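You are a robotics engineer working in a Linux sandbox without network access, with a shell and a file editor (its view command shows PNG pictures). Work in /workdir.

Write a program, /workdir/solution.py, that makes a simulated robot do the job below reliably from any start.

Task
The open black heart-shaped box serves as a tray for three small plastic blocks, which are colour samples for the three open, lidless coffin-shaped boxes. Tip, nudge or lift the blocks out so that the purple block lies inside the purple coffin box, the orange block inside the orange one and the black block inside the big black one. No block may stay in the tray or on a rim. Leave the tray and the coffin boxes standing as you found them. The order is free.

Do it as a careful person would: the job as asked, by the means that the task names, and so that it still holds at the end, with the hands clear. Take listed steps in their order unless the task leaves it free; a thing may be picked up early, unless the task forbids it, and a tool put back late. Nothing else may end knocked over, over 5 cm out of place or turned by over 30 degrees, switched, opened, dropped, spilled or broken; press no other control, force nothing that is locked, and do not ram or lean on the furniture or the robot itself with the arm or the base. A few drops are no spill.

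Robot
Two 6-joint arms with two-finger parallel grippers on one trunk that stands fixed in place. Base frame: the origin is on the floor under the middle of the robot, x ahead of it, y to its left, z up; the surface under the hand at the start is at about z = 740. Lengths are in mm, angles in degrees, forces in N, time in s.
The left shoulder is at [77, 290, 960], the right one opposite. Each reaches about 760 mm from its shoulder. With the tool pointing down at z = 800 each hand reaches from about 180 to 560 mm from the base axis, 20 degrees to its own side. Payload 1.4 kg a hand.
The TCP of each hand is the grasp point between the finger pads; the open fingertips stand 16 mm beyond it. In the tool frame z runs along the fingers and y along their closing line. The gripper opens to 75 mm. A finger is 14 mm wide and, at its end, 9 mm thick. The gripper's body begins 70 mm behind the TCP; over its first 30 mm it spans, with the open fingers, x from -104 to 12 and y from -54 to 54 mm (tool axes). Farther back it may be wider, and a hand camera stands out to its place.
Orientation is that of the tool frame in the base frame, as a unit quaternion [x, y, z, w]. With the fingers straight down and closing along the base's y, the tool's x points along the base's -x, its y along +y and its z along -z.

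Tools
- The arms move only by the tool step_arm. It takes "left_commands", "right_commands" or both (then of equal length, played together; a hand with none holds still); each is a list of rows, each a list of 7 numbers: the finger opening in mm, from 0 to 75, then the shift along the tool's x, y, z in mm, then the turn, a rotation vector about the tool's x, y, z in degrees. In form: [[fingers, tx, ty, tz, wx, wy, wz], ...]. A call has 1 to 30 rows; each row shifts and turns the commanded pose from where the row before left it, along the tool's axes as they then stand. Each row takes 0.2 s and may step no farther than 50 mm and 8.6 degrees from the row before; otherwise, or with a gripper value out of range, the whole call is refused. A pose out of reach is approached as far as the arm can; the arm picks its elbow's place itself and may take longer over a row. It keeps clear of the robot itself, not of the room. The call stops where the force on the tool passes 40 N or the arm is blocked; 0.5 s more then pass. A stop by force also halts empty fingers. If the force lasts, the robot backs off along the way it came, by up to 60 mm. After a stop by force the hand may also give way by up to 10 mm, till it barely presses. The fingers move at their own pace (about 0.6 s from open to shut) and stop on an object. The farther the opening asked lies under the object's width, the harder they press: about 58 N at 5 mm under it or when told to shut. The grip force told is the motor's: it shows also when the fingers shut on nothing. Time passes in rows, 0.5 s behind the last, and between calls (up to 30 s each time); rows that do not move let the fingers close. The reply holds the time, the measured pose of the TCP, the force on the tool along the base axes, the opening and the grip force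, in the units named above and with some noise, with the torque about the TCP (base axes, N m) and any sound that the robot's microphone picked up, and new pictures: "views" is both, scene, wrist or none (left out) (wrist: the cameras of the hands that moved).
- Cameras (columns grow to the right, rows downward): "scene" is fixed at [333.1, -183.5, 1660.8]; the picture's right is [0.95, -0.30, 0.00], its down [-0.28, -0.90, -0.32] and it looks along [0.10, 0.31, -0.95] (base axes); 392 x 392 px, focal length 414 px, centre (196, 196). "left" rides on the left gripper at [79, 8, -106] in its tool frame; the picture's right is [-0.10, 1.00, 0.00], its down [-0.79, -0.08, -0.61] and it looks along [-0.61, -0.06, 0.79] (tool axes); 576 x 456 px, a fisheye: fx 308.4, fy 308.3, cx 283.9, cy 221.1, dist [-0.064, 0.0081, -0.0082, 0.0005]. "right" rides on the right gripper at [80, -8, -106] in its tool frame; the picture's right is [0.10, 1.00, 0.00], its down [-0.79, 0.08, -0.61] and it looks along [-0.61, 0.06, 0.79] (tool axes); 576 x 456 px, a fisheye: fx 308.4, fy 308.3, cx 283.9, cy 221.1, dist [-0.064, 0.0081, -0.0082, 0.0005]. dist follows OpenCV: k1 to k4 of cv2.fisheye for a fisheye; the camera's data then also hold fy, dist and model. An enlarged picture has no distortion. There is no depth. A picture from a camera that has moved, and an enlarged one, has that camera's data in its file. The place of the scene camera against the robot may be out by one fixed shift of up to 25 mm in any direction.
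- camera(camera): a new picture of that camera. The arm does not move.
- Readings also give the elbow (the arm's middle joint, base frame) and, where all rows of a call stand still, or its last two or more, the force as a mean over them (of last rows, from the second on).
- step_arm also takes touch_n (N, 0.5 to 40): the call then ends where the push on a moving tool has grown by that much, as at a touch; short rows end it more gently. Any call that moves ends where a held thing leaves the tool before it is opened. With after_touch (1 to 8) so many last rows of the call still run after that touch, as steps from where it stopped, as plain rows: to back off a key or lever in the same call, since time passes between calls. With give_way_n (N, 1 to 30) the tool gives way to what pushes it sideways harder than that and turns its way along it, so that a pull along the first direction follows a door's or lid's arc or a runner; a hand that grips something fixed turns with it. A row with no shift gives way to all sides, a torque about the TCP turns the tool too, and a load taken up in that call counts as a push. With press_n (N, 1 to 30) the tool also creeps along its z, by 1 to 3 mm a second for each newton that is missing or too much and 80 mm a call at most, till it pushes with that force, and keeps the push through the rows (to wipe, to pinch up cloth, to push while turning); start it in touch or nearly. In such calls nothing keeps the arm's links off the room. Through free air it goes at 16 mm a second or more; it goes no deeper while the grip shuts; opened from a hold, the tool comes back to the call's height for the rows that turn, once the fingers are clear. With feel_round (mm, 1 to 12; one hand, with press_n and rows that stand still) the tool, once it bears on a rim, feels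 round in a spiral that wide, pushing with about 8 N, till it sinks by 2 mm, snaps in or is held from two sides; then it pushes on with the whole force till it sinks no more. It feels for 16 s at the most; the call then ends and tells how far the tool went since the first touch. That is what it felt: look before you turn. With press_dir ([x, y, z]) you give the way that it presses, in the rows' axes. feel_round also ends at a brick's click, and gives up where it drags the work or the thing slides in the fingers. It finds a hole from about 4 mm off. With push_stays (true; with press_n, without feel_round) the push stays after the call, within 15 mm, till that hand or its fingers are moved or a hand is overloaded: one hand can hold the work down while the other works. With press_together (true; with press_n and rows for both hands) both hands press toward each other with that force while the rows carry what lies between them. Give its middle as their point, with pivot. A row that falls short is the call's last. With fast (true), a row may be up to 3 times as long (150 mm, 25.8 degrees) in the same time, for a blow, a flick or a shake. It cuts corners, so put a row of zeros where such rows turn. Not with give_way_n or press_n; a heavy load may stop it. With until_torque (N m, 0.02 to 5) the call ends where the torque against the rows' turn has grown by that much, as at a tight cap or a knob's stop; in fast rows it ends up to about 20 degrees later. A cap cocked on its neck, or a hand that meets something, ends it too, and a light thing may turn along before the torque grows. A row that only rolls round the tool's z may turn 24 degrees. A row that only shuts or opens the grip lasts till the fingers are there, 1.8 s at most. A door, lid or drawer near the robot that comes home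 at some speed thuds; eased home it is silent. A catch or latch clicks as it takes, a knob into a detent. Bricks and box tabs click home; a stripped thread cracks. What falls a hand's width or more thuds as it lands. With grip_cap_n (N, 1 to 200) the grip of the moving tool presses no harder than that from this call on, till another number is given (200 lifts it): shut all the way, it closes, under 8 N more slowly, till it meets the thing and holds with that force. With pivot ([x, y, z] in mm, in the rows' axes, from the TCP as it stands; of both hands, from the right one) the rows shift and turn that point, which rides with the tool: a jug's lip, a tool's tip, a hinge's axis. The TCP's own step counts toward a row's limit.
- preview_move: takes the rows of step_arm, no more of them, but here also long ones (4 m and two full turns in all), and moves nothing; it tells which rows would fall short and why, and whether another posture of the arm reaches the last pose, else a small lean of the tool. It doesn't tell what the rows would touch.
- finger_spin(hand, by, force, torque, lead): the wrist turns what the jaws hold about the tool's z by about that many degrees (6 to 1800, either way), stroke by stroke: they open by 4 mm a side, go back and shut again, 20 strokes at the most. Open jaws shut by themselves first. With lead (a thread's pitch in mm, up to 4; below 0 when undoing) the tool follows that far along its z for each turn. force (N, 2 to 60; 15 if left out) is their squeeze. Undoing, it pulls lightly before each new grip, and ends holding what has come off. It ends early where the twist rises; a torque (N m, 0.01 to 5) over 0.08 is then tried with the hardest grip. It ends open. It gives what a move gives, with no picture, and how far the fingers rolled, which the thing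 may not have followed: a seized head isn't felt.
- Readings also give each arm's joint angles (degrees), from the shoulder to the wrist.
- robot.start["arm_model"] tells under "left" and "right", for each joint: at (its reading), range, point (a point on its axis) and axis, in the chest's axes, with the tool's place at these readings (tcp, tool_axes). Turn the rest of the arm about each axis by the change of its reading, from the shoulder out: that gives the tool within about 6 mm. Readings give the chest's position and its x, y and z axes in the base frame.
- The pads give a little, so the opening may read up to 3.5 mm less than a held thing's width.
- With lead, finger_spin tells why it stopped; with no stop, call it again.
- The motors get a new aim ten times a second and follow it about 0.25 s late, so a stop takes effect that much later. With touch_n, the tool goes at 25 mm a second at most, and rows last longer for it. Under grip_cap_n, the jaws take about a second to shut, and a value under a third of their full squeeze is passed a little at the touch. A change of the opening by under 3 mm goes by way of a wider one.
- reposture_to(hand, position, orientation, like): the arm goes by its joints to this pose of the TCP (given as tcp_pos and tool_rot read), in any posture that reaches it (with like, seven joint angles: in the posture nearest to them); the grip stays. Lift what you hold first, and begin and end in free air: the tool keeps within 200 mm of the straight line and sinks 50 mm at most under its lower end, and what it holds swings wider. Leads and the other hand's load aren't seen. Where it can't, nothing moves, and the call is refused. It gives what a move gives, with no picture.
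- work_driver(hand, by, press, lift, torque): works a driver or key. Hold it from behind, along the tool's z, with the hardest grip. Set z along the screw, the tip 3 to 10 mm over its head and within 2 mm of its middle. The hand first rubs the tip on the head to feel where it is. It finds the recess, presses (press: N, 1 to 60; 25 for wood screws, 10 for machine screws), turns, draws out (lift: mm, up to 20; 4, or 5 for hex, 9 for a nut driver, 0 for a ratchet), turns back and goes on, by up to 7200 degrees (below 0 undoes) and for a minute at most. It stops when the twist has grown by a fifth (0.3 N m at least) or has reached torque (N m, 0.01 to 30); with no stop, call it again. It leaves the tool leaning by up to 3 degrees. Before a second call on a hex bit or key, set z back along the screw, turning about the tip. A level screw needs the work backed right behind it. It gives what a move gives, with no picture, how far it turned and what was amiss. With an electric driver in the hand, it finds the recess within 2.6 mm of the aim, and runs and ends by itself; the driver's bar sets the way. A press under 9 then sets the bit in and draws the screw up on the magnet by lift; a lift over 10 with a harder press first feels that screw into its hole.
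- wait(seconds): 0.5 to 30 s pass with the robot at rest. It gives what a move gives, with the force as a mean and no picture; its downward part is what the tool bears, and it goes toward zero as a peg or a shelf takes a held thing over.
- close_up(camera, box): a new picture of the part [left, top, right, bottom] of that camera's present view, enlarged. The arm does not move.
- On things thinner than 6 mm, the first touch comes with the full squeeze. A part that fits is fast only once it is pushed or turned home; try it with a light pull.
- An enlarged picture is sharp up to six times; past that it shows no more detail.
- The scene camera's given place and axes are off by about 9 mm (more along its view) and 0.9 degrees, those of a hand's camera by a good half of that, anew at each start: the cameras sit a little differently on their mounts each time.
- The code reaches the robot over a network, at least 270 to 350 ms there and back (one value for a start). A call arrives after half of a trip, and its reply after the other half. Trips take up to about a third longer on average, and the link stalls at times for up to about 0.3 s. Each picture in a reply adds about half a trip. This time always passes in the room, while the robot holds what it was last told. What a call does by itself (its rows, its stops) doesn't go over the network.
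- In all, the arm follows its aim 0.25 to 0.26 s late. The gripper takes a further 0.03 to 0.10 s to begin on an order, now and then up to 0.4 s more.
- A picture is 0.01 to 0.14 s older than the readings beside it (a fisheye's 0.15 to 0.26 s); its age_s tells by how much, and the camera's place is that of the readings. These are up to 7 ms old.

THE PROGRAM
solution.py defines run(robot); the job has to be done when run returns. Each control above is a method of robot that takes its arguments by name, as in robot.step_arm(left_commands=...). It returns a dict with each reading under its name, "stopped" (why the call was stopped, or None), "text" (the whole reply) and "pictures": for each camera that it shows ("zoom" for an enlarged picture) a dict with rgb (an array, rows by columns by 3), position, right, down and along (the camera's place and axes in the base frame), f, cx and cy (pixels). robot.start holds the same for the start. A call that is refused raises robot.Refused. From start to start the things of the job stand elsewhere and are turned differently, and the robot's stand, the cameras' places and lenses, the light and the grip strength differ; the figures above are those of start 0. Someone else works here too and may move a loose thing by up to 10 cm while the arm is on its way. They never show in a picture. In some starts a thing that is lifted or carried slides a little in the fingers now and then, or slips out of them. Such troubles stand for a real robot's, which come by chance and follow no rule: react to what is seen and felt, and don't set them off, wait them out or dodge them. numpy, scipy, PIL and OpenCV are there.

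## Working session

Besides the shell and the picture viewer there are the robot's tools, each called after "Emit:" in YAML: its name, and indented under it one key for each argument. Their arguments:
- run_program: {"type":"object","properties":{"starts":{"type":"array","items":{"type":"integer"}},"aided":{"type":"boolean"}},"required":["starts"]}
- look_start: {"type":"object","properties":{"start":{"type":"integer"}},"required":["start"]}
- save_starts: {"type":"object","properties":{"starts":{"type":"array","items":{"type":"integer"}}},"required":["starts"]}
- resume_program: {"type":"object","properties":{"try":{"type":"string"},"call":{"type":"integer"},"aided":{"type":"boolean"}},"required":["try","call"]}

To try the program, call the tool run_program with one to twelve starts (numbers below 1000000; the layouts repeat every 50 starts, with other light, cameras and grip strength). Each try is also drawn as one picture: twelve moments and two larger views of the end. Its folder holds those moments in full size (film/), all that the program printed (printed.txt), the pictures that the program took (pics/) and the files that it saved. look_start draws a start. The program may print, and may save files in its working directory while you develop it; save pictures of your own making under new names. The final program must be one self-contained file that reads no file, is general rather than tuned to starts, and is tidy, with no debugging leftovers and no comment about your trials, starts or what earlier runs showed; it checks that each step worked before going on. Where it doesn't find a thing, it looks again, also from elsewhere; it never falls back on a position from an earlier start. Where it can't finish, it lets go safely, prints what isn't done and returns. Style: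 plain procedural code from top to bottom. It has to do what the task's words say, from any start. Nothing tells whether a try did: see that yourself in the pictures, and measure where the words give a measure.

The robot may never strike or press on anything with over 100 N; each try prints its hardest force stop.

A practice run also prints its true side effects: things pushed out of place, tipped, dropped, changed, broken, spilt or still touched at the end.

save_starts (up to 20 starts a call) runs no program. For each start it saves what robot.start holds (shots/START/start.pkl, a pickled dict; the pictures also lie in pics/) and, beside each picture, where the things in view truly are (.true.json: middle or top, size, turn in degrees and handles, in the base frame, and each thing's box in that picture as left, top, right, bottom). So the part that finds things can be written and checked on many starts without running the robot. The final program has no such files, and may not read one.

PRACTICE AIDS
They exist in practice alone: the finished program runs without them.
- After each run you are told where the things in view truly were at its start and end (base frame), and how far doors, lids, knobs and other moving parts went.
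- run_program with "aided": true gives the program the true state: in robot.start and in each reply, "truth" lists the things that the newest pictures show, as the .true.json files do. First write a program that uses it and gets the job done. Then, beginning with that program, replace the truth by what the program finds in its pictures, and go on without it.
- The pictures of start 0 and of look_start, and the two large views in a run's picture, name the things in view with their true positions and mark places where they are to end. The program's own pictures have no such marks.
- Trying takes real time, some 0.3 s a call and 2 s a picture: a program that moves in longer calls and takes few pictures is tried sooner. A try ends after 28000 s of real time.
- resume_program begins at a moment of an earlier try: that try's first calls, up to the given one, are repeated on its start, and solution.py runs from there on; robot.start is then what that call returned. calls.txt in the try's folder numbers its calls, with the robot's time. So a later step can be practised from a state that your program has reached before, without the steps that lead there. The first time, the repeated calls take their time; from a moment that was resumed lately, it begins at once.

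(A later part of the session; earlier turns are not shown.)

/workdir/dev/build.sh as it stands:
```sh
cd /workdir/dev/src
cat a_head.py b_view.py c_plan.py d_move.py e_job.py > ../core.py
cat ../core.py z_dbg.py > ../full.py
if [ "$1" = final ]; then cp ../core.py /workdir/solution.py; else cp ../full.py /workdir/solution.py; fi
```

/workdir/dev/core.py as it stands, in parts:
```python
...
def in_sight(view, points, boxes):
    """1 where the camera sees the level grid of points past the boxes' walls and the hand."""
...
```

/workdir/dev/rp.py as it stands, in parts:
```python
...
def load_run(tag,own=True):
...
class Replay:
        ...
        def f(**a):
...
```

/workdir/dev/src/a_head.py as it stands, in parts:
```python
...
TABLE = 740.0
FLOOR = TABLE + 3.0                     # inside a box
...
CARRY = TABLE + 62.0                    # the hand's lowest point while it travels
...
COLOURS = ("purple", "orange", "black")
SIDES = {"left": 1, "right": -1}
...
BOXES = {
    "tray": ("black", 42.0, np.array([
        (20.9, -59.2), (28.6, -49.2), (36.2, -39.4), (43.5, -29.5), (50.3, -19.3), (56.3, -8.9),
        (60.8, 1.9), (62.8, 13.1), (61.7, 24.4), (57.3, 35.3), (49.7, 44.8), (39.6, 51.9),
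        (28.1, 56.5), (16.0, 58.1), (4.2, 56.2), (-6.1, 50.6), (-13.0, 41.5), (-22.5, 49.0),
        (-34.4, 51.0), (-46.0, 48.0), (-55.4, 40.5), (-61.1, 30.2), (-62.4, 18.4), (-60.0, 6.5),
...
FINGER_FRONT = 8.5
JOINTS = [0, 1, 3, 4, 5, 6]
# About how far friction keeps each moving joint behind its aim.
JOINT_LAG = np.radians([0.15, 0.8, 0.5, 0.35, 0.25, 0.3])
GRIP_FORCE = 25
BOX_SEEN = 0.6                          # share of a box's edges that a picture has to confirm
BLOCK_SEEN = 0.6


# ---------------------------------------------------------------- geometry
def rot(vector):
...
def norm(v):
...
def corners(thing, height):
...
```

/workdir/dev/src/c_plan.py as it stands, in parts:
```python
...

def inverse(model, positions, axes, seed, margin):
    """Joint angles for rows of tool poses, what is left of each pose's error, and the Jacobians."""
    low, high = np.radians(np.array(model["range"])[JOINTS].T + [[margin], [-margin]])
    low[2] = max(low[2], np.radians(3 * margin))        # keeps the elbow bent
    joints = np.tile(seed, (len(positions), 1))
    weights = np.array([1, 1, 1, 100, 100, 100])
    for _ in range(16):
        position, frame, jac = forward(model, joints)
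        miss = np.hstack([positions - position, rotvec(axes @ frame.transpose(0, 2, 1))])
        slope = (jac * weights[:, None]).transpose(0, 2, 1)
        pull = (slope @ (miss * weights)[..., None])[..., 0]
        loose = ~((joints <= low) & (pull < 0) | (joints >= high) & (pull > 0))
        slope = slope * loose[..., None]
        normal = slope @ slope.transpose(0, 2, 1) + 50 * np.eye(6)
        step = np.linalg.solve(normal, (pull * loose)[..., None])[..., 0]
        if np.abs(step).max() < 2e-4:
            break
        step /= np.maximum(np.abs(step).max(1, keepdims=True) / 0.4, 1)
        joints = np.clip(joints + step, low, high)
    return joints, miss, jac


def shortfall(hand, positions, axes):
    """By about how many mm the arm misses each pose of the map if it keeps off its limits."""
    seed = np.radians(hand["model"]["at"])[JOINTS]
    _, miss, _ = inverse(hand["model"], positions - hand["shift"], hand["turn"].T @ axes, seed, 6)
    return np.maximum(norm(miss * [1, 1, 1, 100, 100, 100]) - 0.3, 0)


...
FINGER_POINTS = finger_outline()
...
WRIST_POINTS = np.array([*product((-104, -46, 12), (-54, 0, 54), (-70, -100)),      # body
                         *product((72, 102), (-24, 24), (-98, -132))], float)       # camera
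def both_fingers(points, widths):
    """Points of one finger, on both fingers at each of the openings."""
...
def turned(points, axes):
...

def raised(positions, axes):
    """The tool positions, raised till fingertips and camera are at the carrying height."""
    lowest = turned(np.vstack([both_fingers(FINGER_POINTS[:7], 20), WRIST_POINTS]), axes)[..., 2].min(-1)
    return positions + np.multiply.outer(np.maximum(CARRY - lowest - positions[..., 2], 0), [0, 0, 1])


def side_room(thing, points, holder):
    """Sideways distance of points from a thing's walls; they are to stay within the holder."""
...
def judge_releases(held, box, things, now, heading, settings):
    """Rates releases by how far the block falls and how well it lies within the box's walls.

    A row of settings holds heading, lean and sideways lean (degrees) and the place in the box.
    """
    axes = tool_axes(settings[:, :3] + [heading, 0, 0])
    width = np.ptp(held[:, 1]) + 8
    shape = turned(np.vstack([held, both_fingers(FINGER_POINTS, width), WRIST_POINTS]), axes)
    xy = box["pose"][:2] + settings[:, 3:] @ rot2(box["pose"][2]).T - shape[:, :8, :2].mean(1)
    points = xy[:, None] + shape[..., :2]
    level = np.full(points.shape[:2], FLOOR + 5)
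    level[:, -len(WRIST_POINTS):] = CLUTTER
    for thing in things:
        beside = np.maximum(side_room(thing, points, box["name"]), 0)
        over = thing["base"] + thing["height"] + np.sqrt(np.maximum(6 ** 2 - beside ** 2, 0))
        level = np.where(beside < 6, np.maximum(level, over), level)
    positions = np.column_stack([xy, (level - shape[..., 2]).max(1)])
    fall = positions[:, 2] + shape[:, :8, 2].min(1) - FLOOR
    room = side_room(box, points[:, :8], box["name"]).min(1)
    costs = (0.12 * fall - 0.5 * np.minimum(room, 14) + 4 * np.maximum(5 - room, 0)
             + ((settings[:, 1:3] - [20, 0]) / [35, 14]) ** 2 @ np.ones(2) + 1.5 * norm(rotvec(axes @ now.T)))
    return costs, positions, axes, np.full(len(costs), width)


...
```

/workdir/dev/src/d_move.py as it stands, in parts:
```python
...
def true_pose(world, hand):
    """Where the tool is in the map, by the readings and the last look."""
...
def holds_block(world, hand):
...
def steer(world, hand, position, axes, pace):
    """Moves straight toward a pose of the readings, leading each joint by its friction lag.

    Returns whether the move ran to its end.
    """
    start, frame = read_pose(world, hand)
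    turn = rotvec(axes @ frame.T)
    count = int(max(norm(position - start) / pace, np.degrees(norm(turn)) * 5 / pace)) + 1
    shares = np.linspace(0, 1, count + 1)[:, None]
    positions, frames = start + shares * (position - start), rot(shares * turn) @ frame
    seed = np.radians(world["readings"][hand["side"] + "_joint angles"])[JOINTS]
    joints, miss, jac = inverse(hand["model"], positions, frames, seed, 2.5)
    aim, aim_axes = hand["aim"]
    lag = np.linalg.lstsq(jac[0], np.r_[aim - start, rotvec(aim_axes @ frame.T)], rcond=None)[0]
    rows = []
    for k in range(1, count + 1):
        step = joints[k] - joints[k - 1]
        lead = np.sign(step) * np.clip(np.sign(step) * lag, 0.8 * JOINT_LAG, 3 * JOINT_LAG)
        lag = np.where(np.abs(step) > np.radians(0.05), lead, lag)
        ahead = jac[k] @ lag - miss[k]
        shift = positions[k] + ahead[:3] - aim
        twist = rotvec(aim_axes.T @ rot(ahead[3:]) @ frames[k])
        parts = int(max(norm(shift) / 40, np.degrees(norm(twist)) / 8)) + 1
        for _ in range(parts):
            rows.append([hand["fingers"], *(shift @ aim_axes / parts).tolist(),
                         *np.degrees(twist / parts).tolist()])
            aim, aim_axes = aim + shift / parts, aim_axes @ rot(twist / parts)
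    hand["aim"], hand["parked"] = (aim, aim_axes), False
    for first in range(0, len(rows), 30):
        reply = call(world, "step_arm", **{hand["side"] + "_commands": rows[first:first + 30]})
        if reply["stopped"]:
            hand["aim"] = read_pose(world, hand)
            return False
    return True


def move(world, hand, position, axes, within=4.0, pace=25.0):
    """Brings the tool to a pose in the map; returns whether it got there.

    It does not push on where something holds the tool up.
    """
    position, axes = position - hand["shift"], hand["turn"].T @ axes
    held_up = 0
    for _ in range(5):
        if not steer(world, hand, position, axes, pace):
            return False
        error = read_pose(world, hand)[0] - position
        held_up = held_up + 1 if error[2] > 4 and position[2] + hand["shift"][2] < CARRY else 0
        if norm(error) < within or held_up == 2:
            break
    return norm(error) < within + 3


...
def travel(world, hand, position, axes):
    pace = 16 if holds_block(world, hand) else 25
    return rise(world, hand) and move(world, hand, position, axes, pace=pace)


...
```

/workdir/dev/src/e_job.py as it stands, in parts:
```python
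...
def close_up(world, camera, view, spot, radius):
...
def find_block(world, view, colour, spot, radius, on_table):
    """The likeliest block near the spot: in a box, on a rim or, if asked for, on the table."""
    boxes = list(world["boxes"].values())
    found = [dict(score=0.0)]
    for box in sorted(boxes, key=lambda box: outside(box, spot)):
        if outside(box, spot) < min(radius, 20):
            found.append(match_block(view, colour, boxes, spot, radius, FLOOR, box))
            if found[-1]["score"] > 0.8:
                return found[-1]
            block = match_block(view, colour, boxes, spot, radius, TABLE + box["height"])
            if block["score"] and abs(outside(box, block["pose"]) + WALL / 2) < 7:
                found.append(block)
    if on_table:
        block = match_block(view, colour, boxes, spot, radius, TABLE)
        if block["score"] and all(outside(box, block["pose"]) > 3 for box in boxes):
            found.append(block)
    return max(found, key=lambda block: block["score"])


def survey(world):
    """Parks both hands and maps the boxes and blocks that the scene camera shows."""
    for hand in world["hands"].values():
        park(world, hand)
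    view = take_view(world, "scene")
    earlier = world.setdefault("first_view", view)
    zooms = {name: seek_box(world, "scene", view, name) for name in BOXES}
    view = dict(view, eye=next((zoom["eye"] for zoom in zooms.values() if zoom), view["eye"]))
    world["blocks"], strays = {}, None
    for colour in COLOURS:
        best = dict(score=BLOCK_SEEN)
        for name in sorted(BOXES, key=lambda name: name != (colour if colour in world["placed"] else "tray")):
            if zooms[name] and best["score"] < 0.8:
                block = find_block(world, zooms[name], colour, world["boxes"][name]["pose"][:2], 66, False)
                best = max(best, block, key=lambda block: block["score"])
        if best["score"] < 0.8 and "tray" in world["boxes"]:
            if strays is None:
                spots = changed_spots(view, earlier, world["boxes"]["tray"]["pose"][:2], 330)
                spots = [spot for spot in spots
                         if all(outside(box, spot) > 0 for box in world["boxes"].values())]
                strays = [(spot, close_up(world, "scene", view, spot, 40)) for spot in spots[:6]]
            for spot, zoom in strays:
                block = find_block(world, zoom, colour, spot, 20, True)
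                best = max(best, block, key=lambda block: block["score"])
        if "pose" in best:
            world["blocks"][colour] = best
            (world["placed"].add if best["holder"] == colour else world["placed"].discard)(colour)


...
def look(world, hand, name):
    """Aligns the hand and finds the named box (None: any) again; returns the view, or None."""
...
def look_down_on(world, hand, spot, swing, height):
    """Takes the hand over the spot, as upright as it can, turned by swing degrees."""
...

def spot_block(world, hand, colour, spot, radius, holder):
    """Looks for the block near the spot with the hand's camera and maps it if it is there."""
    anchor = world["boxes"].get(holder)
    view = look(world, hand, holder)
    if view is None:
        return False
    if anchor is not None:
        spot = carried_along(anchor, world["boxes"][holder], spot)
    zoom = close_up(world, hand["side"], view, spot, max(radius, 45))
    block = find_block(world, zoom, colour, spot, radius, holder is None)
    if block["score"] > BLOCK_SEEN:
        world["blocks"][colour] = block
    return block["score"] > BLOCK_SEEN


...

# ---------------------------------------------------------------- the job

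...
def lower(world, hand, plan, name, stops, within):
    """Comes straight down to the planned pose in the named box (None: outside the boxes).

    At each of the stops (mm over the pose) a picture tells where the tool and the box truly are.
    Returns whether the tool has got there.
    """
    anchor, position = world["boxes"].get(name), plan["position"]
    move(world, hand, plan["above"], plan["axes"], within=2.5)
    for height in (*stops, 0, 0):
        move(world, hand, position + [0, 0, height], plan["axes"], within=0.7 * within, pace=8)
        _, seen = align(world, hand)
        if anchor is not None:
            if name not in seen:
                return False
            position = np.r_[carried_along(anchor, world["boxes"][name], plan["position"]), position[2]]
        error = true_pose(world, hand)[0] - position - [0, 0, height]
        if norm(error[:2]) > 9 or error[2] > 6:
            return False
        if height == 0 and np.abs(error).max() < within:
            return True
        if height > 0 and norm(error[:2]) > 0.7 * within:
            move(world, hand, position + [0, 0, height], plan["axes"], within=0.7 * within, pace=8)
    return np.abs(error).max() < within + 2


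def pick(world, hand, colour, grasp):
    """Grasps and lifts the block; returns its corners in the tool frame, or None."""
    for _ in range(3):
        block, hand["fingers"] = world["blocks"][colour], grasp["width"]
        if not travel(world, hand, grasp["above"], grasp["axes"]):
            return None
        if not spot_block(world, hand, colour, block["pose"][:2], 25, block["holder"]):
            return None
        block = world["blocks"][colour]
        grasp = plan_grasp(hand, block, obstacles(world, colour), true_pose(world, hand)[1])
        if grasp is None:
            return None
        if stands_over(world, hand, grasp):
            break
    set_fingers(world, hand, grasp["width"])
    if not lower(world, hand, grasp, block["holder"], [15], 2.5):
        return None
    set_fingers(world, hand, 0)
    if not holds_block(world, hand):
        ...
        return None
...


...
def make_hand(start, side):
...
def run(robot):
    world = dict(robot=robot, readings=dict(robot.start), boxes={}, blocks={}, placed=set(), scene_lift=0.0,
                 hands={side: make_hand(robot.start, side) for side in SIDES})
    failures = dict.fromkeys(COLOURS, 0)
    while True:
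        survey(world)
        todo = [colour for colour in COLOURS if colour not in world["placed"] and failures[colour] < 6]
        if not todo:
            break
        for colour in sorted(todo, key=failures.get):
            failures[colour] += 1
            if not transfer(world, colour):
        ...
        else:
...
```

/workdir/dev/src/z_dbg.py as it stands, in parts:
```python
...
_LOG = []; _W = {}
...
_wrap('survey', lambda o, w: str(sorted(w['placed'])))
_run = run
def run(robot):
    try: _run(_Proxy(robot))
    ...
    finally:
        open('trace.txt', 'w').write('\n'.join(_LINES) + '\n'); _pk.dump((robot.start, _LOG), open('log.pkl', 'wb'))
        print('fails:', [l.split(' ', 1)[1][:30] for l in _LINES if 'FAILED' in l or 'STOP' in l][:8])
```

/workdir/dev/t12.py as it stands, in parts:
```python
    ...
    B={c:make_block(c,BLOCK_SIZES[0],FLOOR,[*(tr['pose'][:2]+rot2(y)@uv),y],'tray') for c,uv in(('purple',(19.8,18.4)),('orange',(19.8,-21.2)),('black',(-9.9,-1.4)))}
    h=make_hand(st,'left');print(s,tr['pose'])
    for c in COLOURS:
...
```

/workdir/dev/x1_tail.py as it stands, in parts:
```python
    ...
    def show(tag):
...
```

```bash
cd /workdir/dev; python - <<'E'
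import re
def sub(f,a,b,n=1):
    s=open('src/'+f).read();assert s.count(a)>=1,(f,a);open('src/'+f,'w').write(s.replace(a,b))
sub('a_head.py','''JOINTS = [0, 1, 3, 4, 5, 6]
''','''JOINTS = [0, 1, 3, 4, 5, 6]
# Degrees kept from the joints' limits. The elbow stays well bent: an arm that is nearly
# straight sags and swings.
PLAN_MARGINS = np.array([6, 6, 34, 6, 6, 6])
MOVE_MARGINS = np.array([2.5, 2.5, 26, 2.5, 2.5, 2.5])
''')
sub('c_plan.py','''def inverse(model, positions, axes, seed, margin):''','''def inverse(model, positions, axes, seed, margins):''')
sub('c_plan.py','''.T + [[margin], [-margin]])
    low[2] = max(low[2], np.radians(3 * margin))        # keeps the elbow bent
''','''.T + [margins, -margins])
''')
sub('c_plan.py','''hand["turn"].T @ axes, seed, 6)''','''hand["turn"].T @ axes, seed, PLAN_MARGINS)''')
sub('c_plan.py','''def raised(positions, axes):
    """The tool positions, raised till fingertips and camera are at the carrying height."""
    lowest = turned(np.vstack([both_fingers(FINGER_POINTS[:7], 20), WRIST_POINTS]), axes)[..., 2].min(-1)
    return positions + np.multiply.outer(np.maximum(CARRY - lowest - positions[..., 2], 0), [0, 0, 1])
''','''def way_up(axes):
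    """The way into and out of a box, per mm of height: between upright and along the fingers."""
    return axes[..., 2] * [-0.45, -0.45, 0] + [0, 0, 1]


def raised(positions, axes):
    """The tool positions, drawn up till fingertips and camera are at the carrying height."""
    lowest = turned(np.vstack([both_fingers(FINGER_POINTS[:7], 20), WRIST_POINTS]), axes)[..., 2].min(-1)
    return positions + np.maximum(CARRY - lowest - positions[..., 2], 0)[..., None] * way_up(axes)
''')
sub('c_plan.py','''    room = side_room(box, points[:, :8], box["name"]).min(1)
''','''    sunk = np.maximum(TABLE + box["height"] - FLOOR - fall, 0)
    at_rim = points[:, :8] + (sunk[:, None] * way_up(axes))[:, None, :2]
    room = side_room(box, np.hstack([points[:, :8], at_rim]), box["name"]).min(1)
''')
sub('d_move.py','''    count = int(max(norm(position - start) / pace, np.degrees(norm(turn)) * 5 / pace)) + 1
    shares = np.linspace(0, 1, count + 1)[:, None]
    positions, frames = start + shares * (position - start), rot(shares * turn) @ frame
    seed = np.radians(world["readings"][hand["side"] + "_joint angles"])[JOINTS]
    joints, miss, jac = inverse(hand["model"], positions, frames, seed, 2.5)
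''','''    seed = np.radians(world["readings"][hand["side"] + "_joint angles"])[JOINTS]
    swing = np.abs(inverse(hand["model"], position[None], axes[None], seed, MOVE_MARGINS)[0] - seed)
    count = int(max(norm(position - start), 6 * np.degrees(swing.max())) / pace) + 3
    shares = (1 - np.cos(np.linspace(0, np.pi, count + 1)))[:, None] / 2
    positions, frames = start + shares * (position - start), rot(shares * turn) @ frame
    joints, miss, jac = inverse(hand["model"], positions, frames, seed, MOVE_MARGINS)
''')
sub('d_move.py','''        lag = np.where(np.abs(step) > np.radians(0.05), lead, lag)
''','''        lag = np.where(np.abs(step) * count > np.radians(0.1), lead, lag)
''')
sub('d_move.py','''    hand["aim"], hand["parked"] = (aim, aim_axes), False
''','''    rows += [[hand["fingers"], 0, 0, 0, 0, 0, 0]] * 3
    hand["aim"], hand["parked"] = (aim, aim_axes), False
''')
sub('d_move.py','''def move(world, hand, position, axes, within=4.0, pace=25.0):''','''def move(world, hand, position, axes, within=4.0, pace=20.0):''')
sub('d_move.py','''            break
    return norm(error) < within + 3''','''            break
        pace = min(pace, 8)
    return norm(error) < within + 3''')
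sub('d_move.py','''    pace = 16 if holds_block(world, hand) else 25
''','''    pace = 13 if holds_block(world, hand) else 20
''')
sub('e_job.py','''    anchor, position = world["boxes"].get(name), plan["position"]
    move(world, hand, plan["above"], plan["axes"], within=2.5)
    for height in (*stops, 0, 0):
        move(world, hand, position + [0, 0, height], plan["axes"], within=0.7 * within, pace=8)''','''    anchor, position, up = world["boxes"].get(name), plan["position"], way_up(plan["axes"])
    move(world, hand, plan["above"], plan["axes"], within=2.5, pace=8)
    for height in (*stops, 0, 0):
        move(world, hand, position + height * up, plan["axes"], within=0.7 * within, pace=6)''')
sub('e_job.py','''- position - [0, 0, height]''','''- position - height * up''')
sub('e_job.py','''            move(world, hand, position + [0, 0, height], plan["axes"], within=0.7 * within, pace=8)''','''            move(world, hand, position + height * up, plan["axes"], within=0.7 * within, pace=6)''')
E
sh build.sh; sed -i "s/h=make_hand(st,'left');/h=make_hand(st,'left');h['shift']=np.array([-3.,0,0]);/" t12.py; OMP_NUM_THREADS=1 python t12.py "(27,8)" > /tmp/a & OMP_NUM_THREADS=1 python t12.py "(33,12)" > /tmp/b; wait; cat /tmp/a /tmp/b
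```

```text
27 [570.   31.   -1.6]
0|0 plan_grasp [582.   46.1 763.5] [-2 28 4] w26 room 4.2 3.9 tip 1.2 held [ 0.5 17.6] cost 0.8 9.7s
0|0 plan_release [586.4 151.1 791.2] [1 20 0] cost -3.7 fall 25 2.4s
0|0 plan_grasp [581.3  11.2 763.1] [-6 30 -4] w20 room 2.6 2.7 tip 1.1 held [-0.  17.4] cost 1.7 9.0s
0|0 plan_release [ 538.6 -143.   787.5] [-41 42 -2] cost -2.8 fall 24 2.4s
0|0 plan_grasp [565.   29.6 762.1] [-11 24 -0] w25 room 5.3 5.2 tip 1.0 held [10.2 11. ] cost -0.8 8.6s
0|0 plan_release [699.3  54.7 808.5] [-18 52 -2] cost -0.5 fall 40 2.5s
8 [567.   43.   -2.4]
0|0 plan_grasp [586.1  45.2 763.4] [-43 27 5] w27 room 4.2 4.3 tip 1.0 held [-0.2 17.5] cost 0.1 9.6s
0|0 plan_release [671.6 105.3 790.7] [-47 43 4] cost -2.9 fall 26 2.6s
0|0 plan_grasp [559.6  22.5 762.8] [-54 26 -2] w20 room 2.6 2.5 tip 1.3 held [-3.2 17.9] cost 1.3 9.7s
0|0 plan_release [458.3 -24.1 786.9] [-49 11 -2] cost -4.3 fall 19 2.6s
0|0 plan_grasp [560.2  47.3 763.5] [-46 19 2] w24 room 5.8 5.8 tip 2.0 held [ 7.  13.9] cost -2.3 8.8s
0|0 plan_release [646.2 -49.7 807.3] [-39 52 -1] cost -0.6 fall 39 2.6s
33 [567.   43.   -2.4]
0|0 plan_grasp [586.1  45.2 763.4] [-43 27 5] w27 room 4.2 4.3 tip 1.0 held [-0.2 17.5] cost 0.1 9.9s
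0|0 plan_release [654.6 143.4 790.7] [-42 37 0] cost -3.3 fall 27 2.4s
0|0 plan_grasp [559.8  22.2 763.2] [-47 26 -1] w21 room 2.9 2.4 tip 1.7 held [-2.7 18.1] cost 1.3 9.2s
0|0 plan_release [440.2 -65.1 778.6] [-41 16 -6] cost -2.2 fall 11 2.6s
0|0 plan_grasp [561.7  45.6 762.8] [-42 19 3] w26 room 5.9 5.9 tip 1.0 held [ 9.  12.5] cost -2.3 9.2s
0|0 plan_release [665.9 -29.2 811.7] [-30 53 -1] cost -0.0 fall 43 2.6s
12 [531.    8.   -2.4]
0|0 plan_grasp [548.7   9.9 763.4] [-40 25 4] w29 room 4.2 4.2 tip 1.1 held [-1.5 17.9] cost -0.0 10.1s
0|0 plan_release [625.3 100.4 788.2] [-37 30 2] cost -3.9 fall 24 2.6s
0|0 plan_grasp [523.4 -12.7 763.1] [-48 26 -2] w20 room 3.1 2.6 tip 1.6 held [-3.  18.2] cost 1.2 9.5s
0|0 plan_release [397.  -73.  778.3] [-44 10 -3] cost -2.4 fall 9 2.4s
0|0 plan_grasp [525.   12.3 762.3] [-46 16 2] w26 room 6.0 6.0 tip 1.0 held [ 6.5 13. ] cost -3.1 8.7s
0|0 plan_release [635.  -41.7 797.1] [-40 47 2] cost -1.9 fall 29 2.4s
```

```bash
cd /workdir/dev; python - <<'E'
def sub(f,a,b,n=1):
    s=open('src/'+f).read();assert s.count(a)>=1,(f,a);open('src/'+f,'w').write(s.replace(a,b))
s=open('src/e_job.py').read()
a=s.index('def spot_block');b=s.index('# ---------------------------------------------------------------- the job')
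s=s[:a]+'''def confirm_block(world, hand, colour):
    """Checks the mapped block with the hand's camera; returns False if it has to be sought anew.

    The scene camera's word stands where a wall hides the block, and once it has looked again.
    """
    view = look(world, hand, world["blocks"][colour]["holder"])
    if view is None:
        return False
    block = world["blocks"][colour]
    zoom = close_up(world, hand["side"], view, block["pose"][:2], 45)
    shown = in_sight(zoom, corners(block, block["height"])[None], world["boxes"].values()).all()
    found = find_block(world, zoom, colour, block["pose"][:2], 25, block["holder"] is None)
    if found["score"] > (BLOCK_SEEN if shown else BLOCK_SURE):
        world["blocks"][colour] = found
        return True
    return not shown or world["tries"][colour] > 1


def search_by_hand(world, hand, colour):
    """Looks into each box from several sides for a block that the scene camera does not show."""
    for swing, name in product((0, -60, 60), dict.fromkeys(("tray", colour, *BOXES))):
        if name in world["boxes"] and look_down_on(world, hand, world["boxes"][name]["pose"][:2], swing, 120):
            view = look(world, hand, name)
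            if view is not None:
                spot = world["boxes"][name]["pose"][:2]
                block = find_block(world, close_up(world, hand["side"], view, spot, 66), colour, spot, 66, False)
                if block["score"] > BLOCK_SEEN:
                    world["blocks"][colour] = block
                    return True
    return False


'''+s[b:]
open('src/e_job.py','w').write(s)
sub('e_job.py','''        block, hand["fingers"] = world["blocks"][colour], grasp["width"]
        if not travel(world, hand, grasp["above"], grasp["axes"]):
            return None
        if not spot_block(world, hand, colour, block["pose"][:2], 25, block["holder"]):
            return None
''','''        hand["fingers"] = grasp["width"]
        if not travel(world, hand, grasp["above"], grasp["axes"]) or not confirm_block(world, hand, colour):
            return None
''')
sub('e_job.py','''scene_lift=0.0,
                 hands={side: make_hand(robot.start, side) for side in SIDES})
    failures = dict.fromkeys(COLOURS, 0)
''','''scene_lift=0.0,
                 tries=dict.fromkeys(COLOURS, 0), hands={side: make_hand(robot.start, side) for side in SIDES})
''')
sub('e_job.py','failures[colour] < 6','world["tries"][colour] < 6')
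sub('e_job.py','key=failures.get','key=world["tries"].get')
sub('e_job.py','failures[colour] += 1','world["tries"][colour] += 1')
sub('e_job.py','["score"] > 0.8','["score"] > BLOCK_SURE')
sub('e_job.py','["score"] < 0.8','["score"] < BLOCK_SURE')
sub('a_head.py','BLOCK_SEEN = 0.6\n','BLOCK_SEEN = 0.6\nBLOCK_SURE = 0.8\n')
E
sh build.sh
cat > al.py <<'E'
"""snapshots before each align of a run -> pickle"""
import sys,copy,pickle
from rp import *
tag=sys.argv[1]
m,st,L=load_run(tag);r=Replay(st,L);out={};f=m.align
def g(w,h):
    s=copy.deepcopy({k:v for k,v in w.items() if k not in('robot','first_view','readings')});s['readings']={k:v for k,v in w['readings'].items() if k!='pictures'}
    n=r.n;o=f(w,h);out[n+1]=dict(world=s,side=h['side'],reply=L[n][2],pose=m.true_pose(w,h),seen=o[1],boxes=copy.deepcopy(w['boxes']));return o
m.align=g
try: m._run(r)
except Done as e: print(e)
pickle.dump(out,open('al_%s.pkl'%tag,'wb'));print(len(out))
E
time OMP_NUM_THREADS=1 python al.py $(basename $(ls -d ../runs/011*) | cut -c1-3)
```

```text
The purple block is seen in its coffin box.
The orange block is seen in its coffin box.
Not done: the black block is not in its coffin box.
51
real	8m17.589s
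user	7m59.302s
sys	0m1.877s
```

```bash
cd /workdir/dev; python - <<'E'
s=open('src/z_dbg.py').read()
s=s.replace("_run = run\n",'''import copy as _copy
_SNAP = {}; _al = align
def align(w, h):
    s = _copy.deepcopy({k: v for k, v in w.items() if k not in ('robot', 'first_view', 'readings')}); s['readings'] = {k: v for k, v in w['readings'].items() if k != 'pictures'}
    n = len(_LOG); o = _al(w, h)
    _SNAP[n + 1] = dict(world=s, side=h['side'], reply=_LOG[n][2], pose=true_pose(w, h), seen=o[1], boxes=_copy.deepcopy(w['boxes']), hand=_copy.deepcopy(h)); return o
_run = run
''').replace("_pk.dump((robot.start, _LOG), open('log.pkl', 'wb'))","_pk.dump((robot.start, _LOG), open('log.pkl', 'wb')); _pk.dump(_SNAP, open('snap.pkl', 'wb'))")
open('src/z_dbg.py','w').write(s)
E
sh build.sh; df -h /workdir | tail -1; du -sh ../runs/011*
```

```text
/dev/vda        252G  2.7G   79G   4% /
121M	../runs/011_start27
```

Emit:
run_program:
  starts: [27]

```text
start 27: the program ran to its end; ended at 924 s after 274 calls; force stops 0; side effects: none; picture: runs/013_start27/film.png
truly, at the start (base frame, mm): broken-off print support middle [560.0, 30.0, 748.0], turned 0.0 degrees; coffin box middle [705.0, 29.0, 759.0], turned 0.0 degrees; broken-off print support middle [590.0, 50.0, 748.0], turned 0.0 degrees; small coffin box middle [579.0, 153.0, 755.0], turned -90.0 degrees; broken-off print support middle [590.0, 10.0, 748.0], turned 0.0 degrees; small coffin box middle [557.0, -160.0, 755.0], turned 48.0 degrees; heart box middle [570.0, 31.0, 761.0], turned -90.0 degrees; ghost earrings on card middle [585.0, 293.0, 747.0], turned -90.0 degrees; sticky note pack middle [610.0, 246.0, 744.0], turned -90.0 degrees
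truly, at the end (base frame, mm): broken-off print support middle [726.0, 53.0, 748.0], turned 83.0 degrees; coffin box middle [705.0, 29.0, 759.0], turned 0.0 degrees; broken-off print support middle [590.0, 143.0, 748.0], turned 97.0 degrees; small coffin box middle [573.0, 142.0, 755.0], turned -91.0 degrees; broken-off print support middle [550.0, -158.0, 748.0], turned -48.0 degrees; small coffin box middle [557.0, -160.0, 755.0], turned 48.0 degrees; ghost earrings on card middle [585.0, 293.0, 747.0], turned -90.0 degrees; sticky note pack middle [610.0, 246.0, 744.0], turned -90.0 degrees; printed zip pouch middle [605.0, 506.0, 756.0]; skull charm middle [671.0, 234.0, 743.0], turned -90.0 degrees
truly, parts that move: tuck of the large white mailer box turns from 0 (shut) to 90 (open) degrees: 86 at the start, 86 to 86 on the way, 86 at the end; pill case lid turns from 0 (shut) to 115 (open) degrees: -0 at the start, -0 to -0 on the way, -0 at the end; skeleton leg turns from -45 (shut) to 45 (open) degrees: 9.3 at the start, 9.3 to 9.3 on the way, 9.3 at the end; skeleton leg turns from -45 (shut) to 45 (open) degrees: -15 at the start, -15 to -15 on the way, -15 at the end; lid of the large white mailer box turns from 0 (shut) to 205 (open) degrees: 192.4 at the start, 192.4 to 192.4 on the way, 192.4 at the end; right dust flap of the large white mailer box turns from 0 (shut) to 200 (open) degrees: 125 at the start, 125 to 125 on the way, 125 at the end; skeleton leg turns from -45 (shut) to 45 (open) degrees: 9.3 at the start, 9.3 to 9.3 on the way, 9.3 at the end
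The purple block is seen in its coffin box.
The orange block is seen in its coffin box.
The black block is seen in its coffin box.
fails: ['pick FAILED orange 1.5s', "transfer FAILED ['orange'] 12.", "lower FAILED ['purple'] 1.1s", 'pick FAILED purple 22.5s', "transfer FAILED ['purple'] 33."]
```

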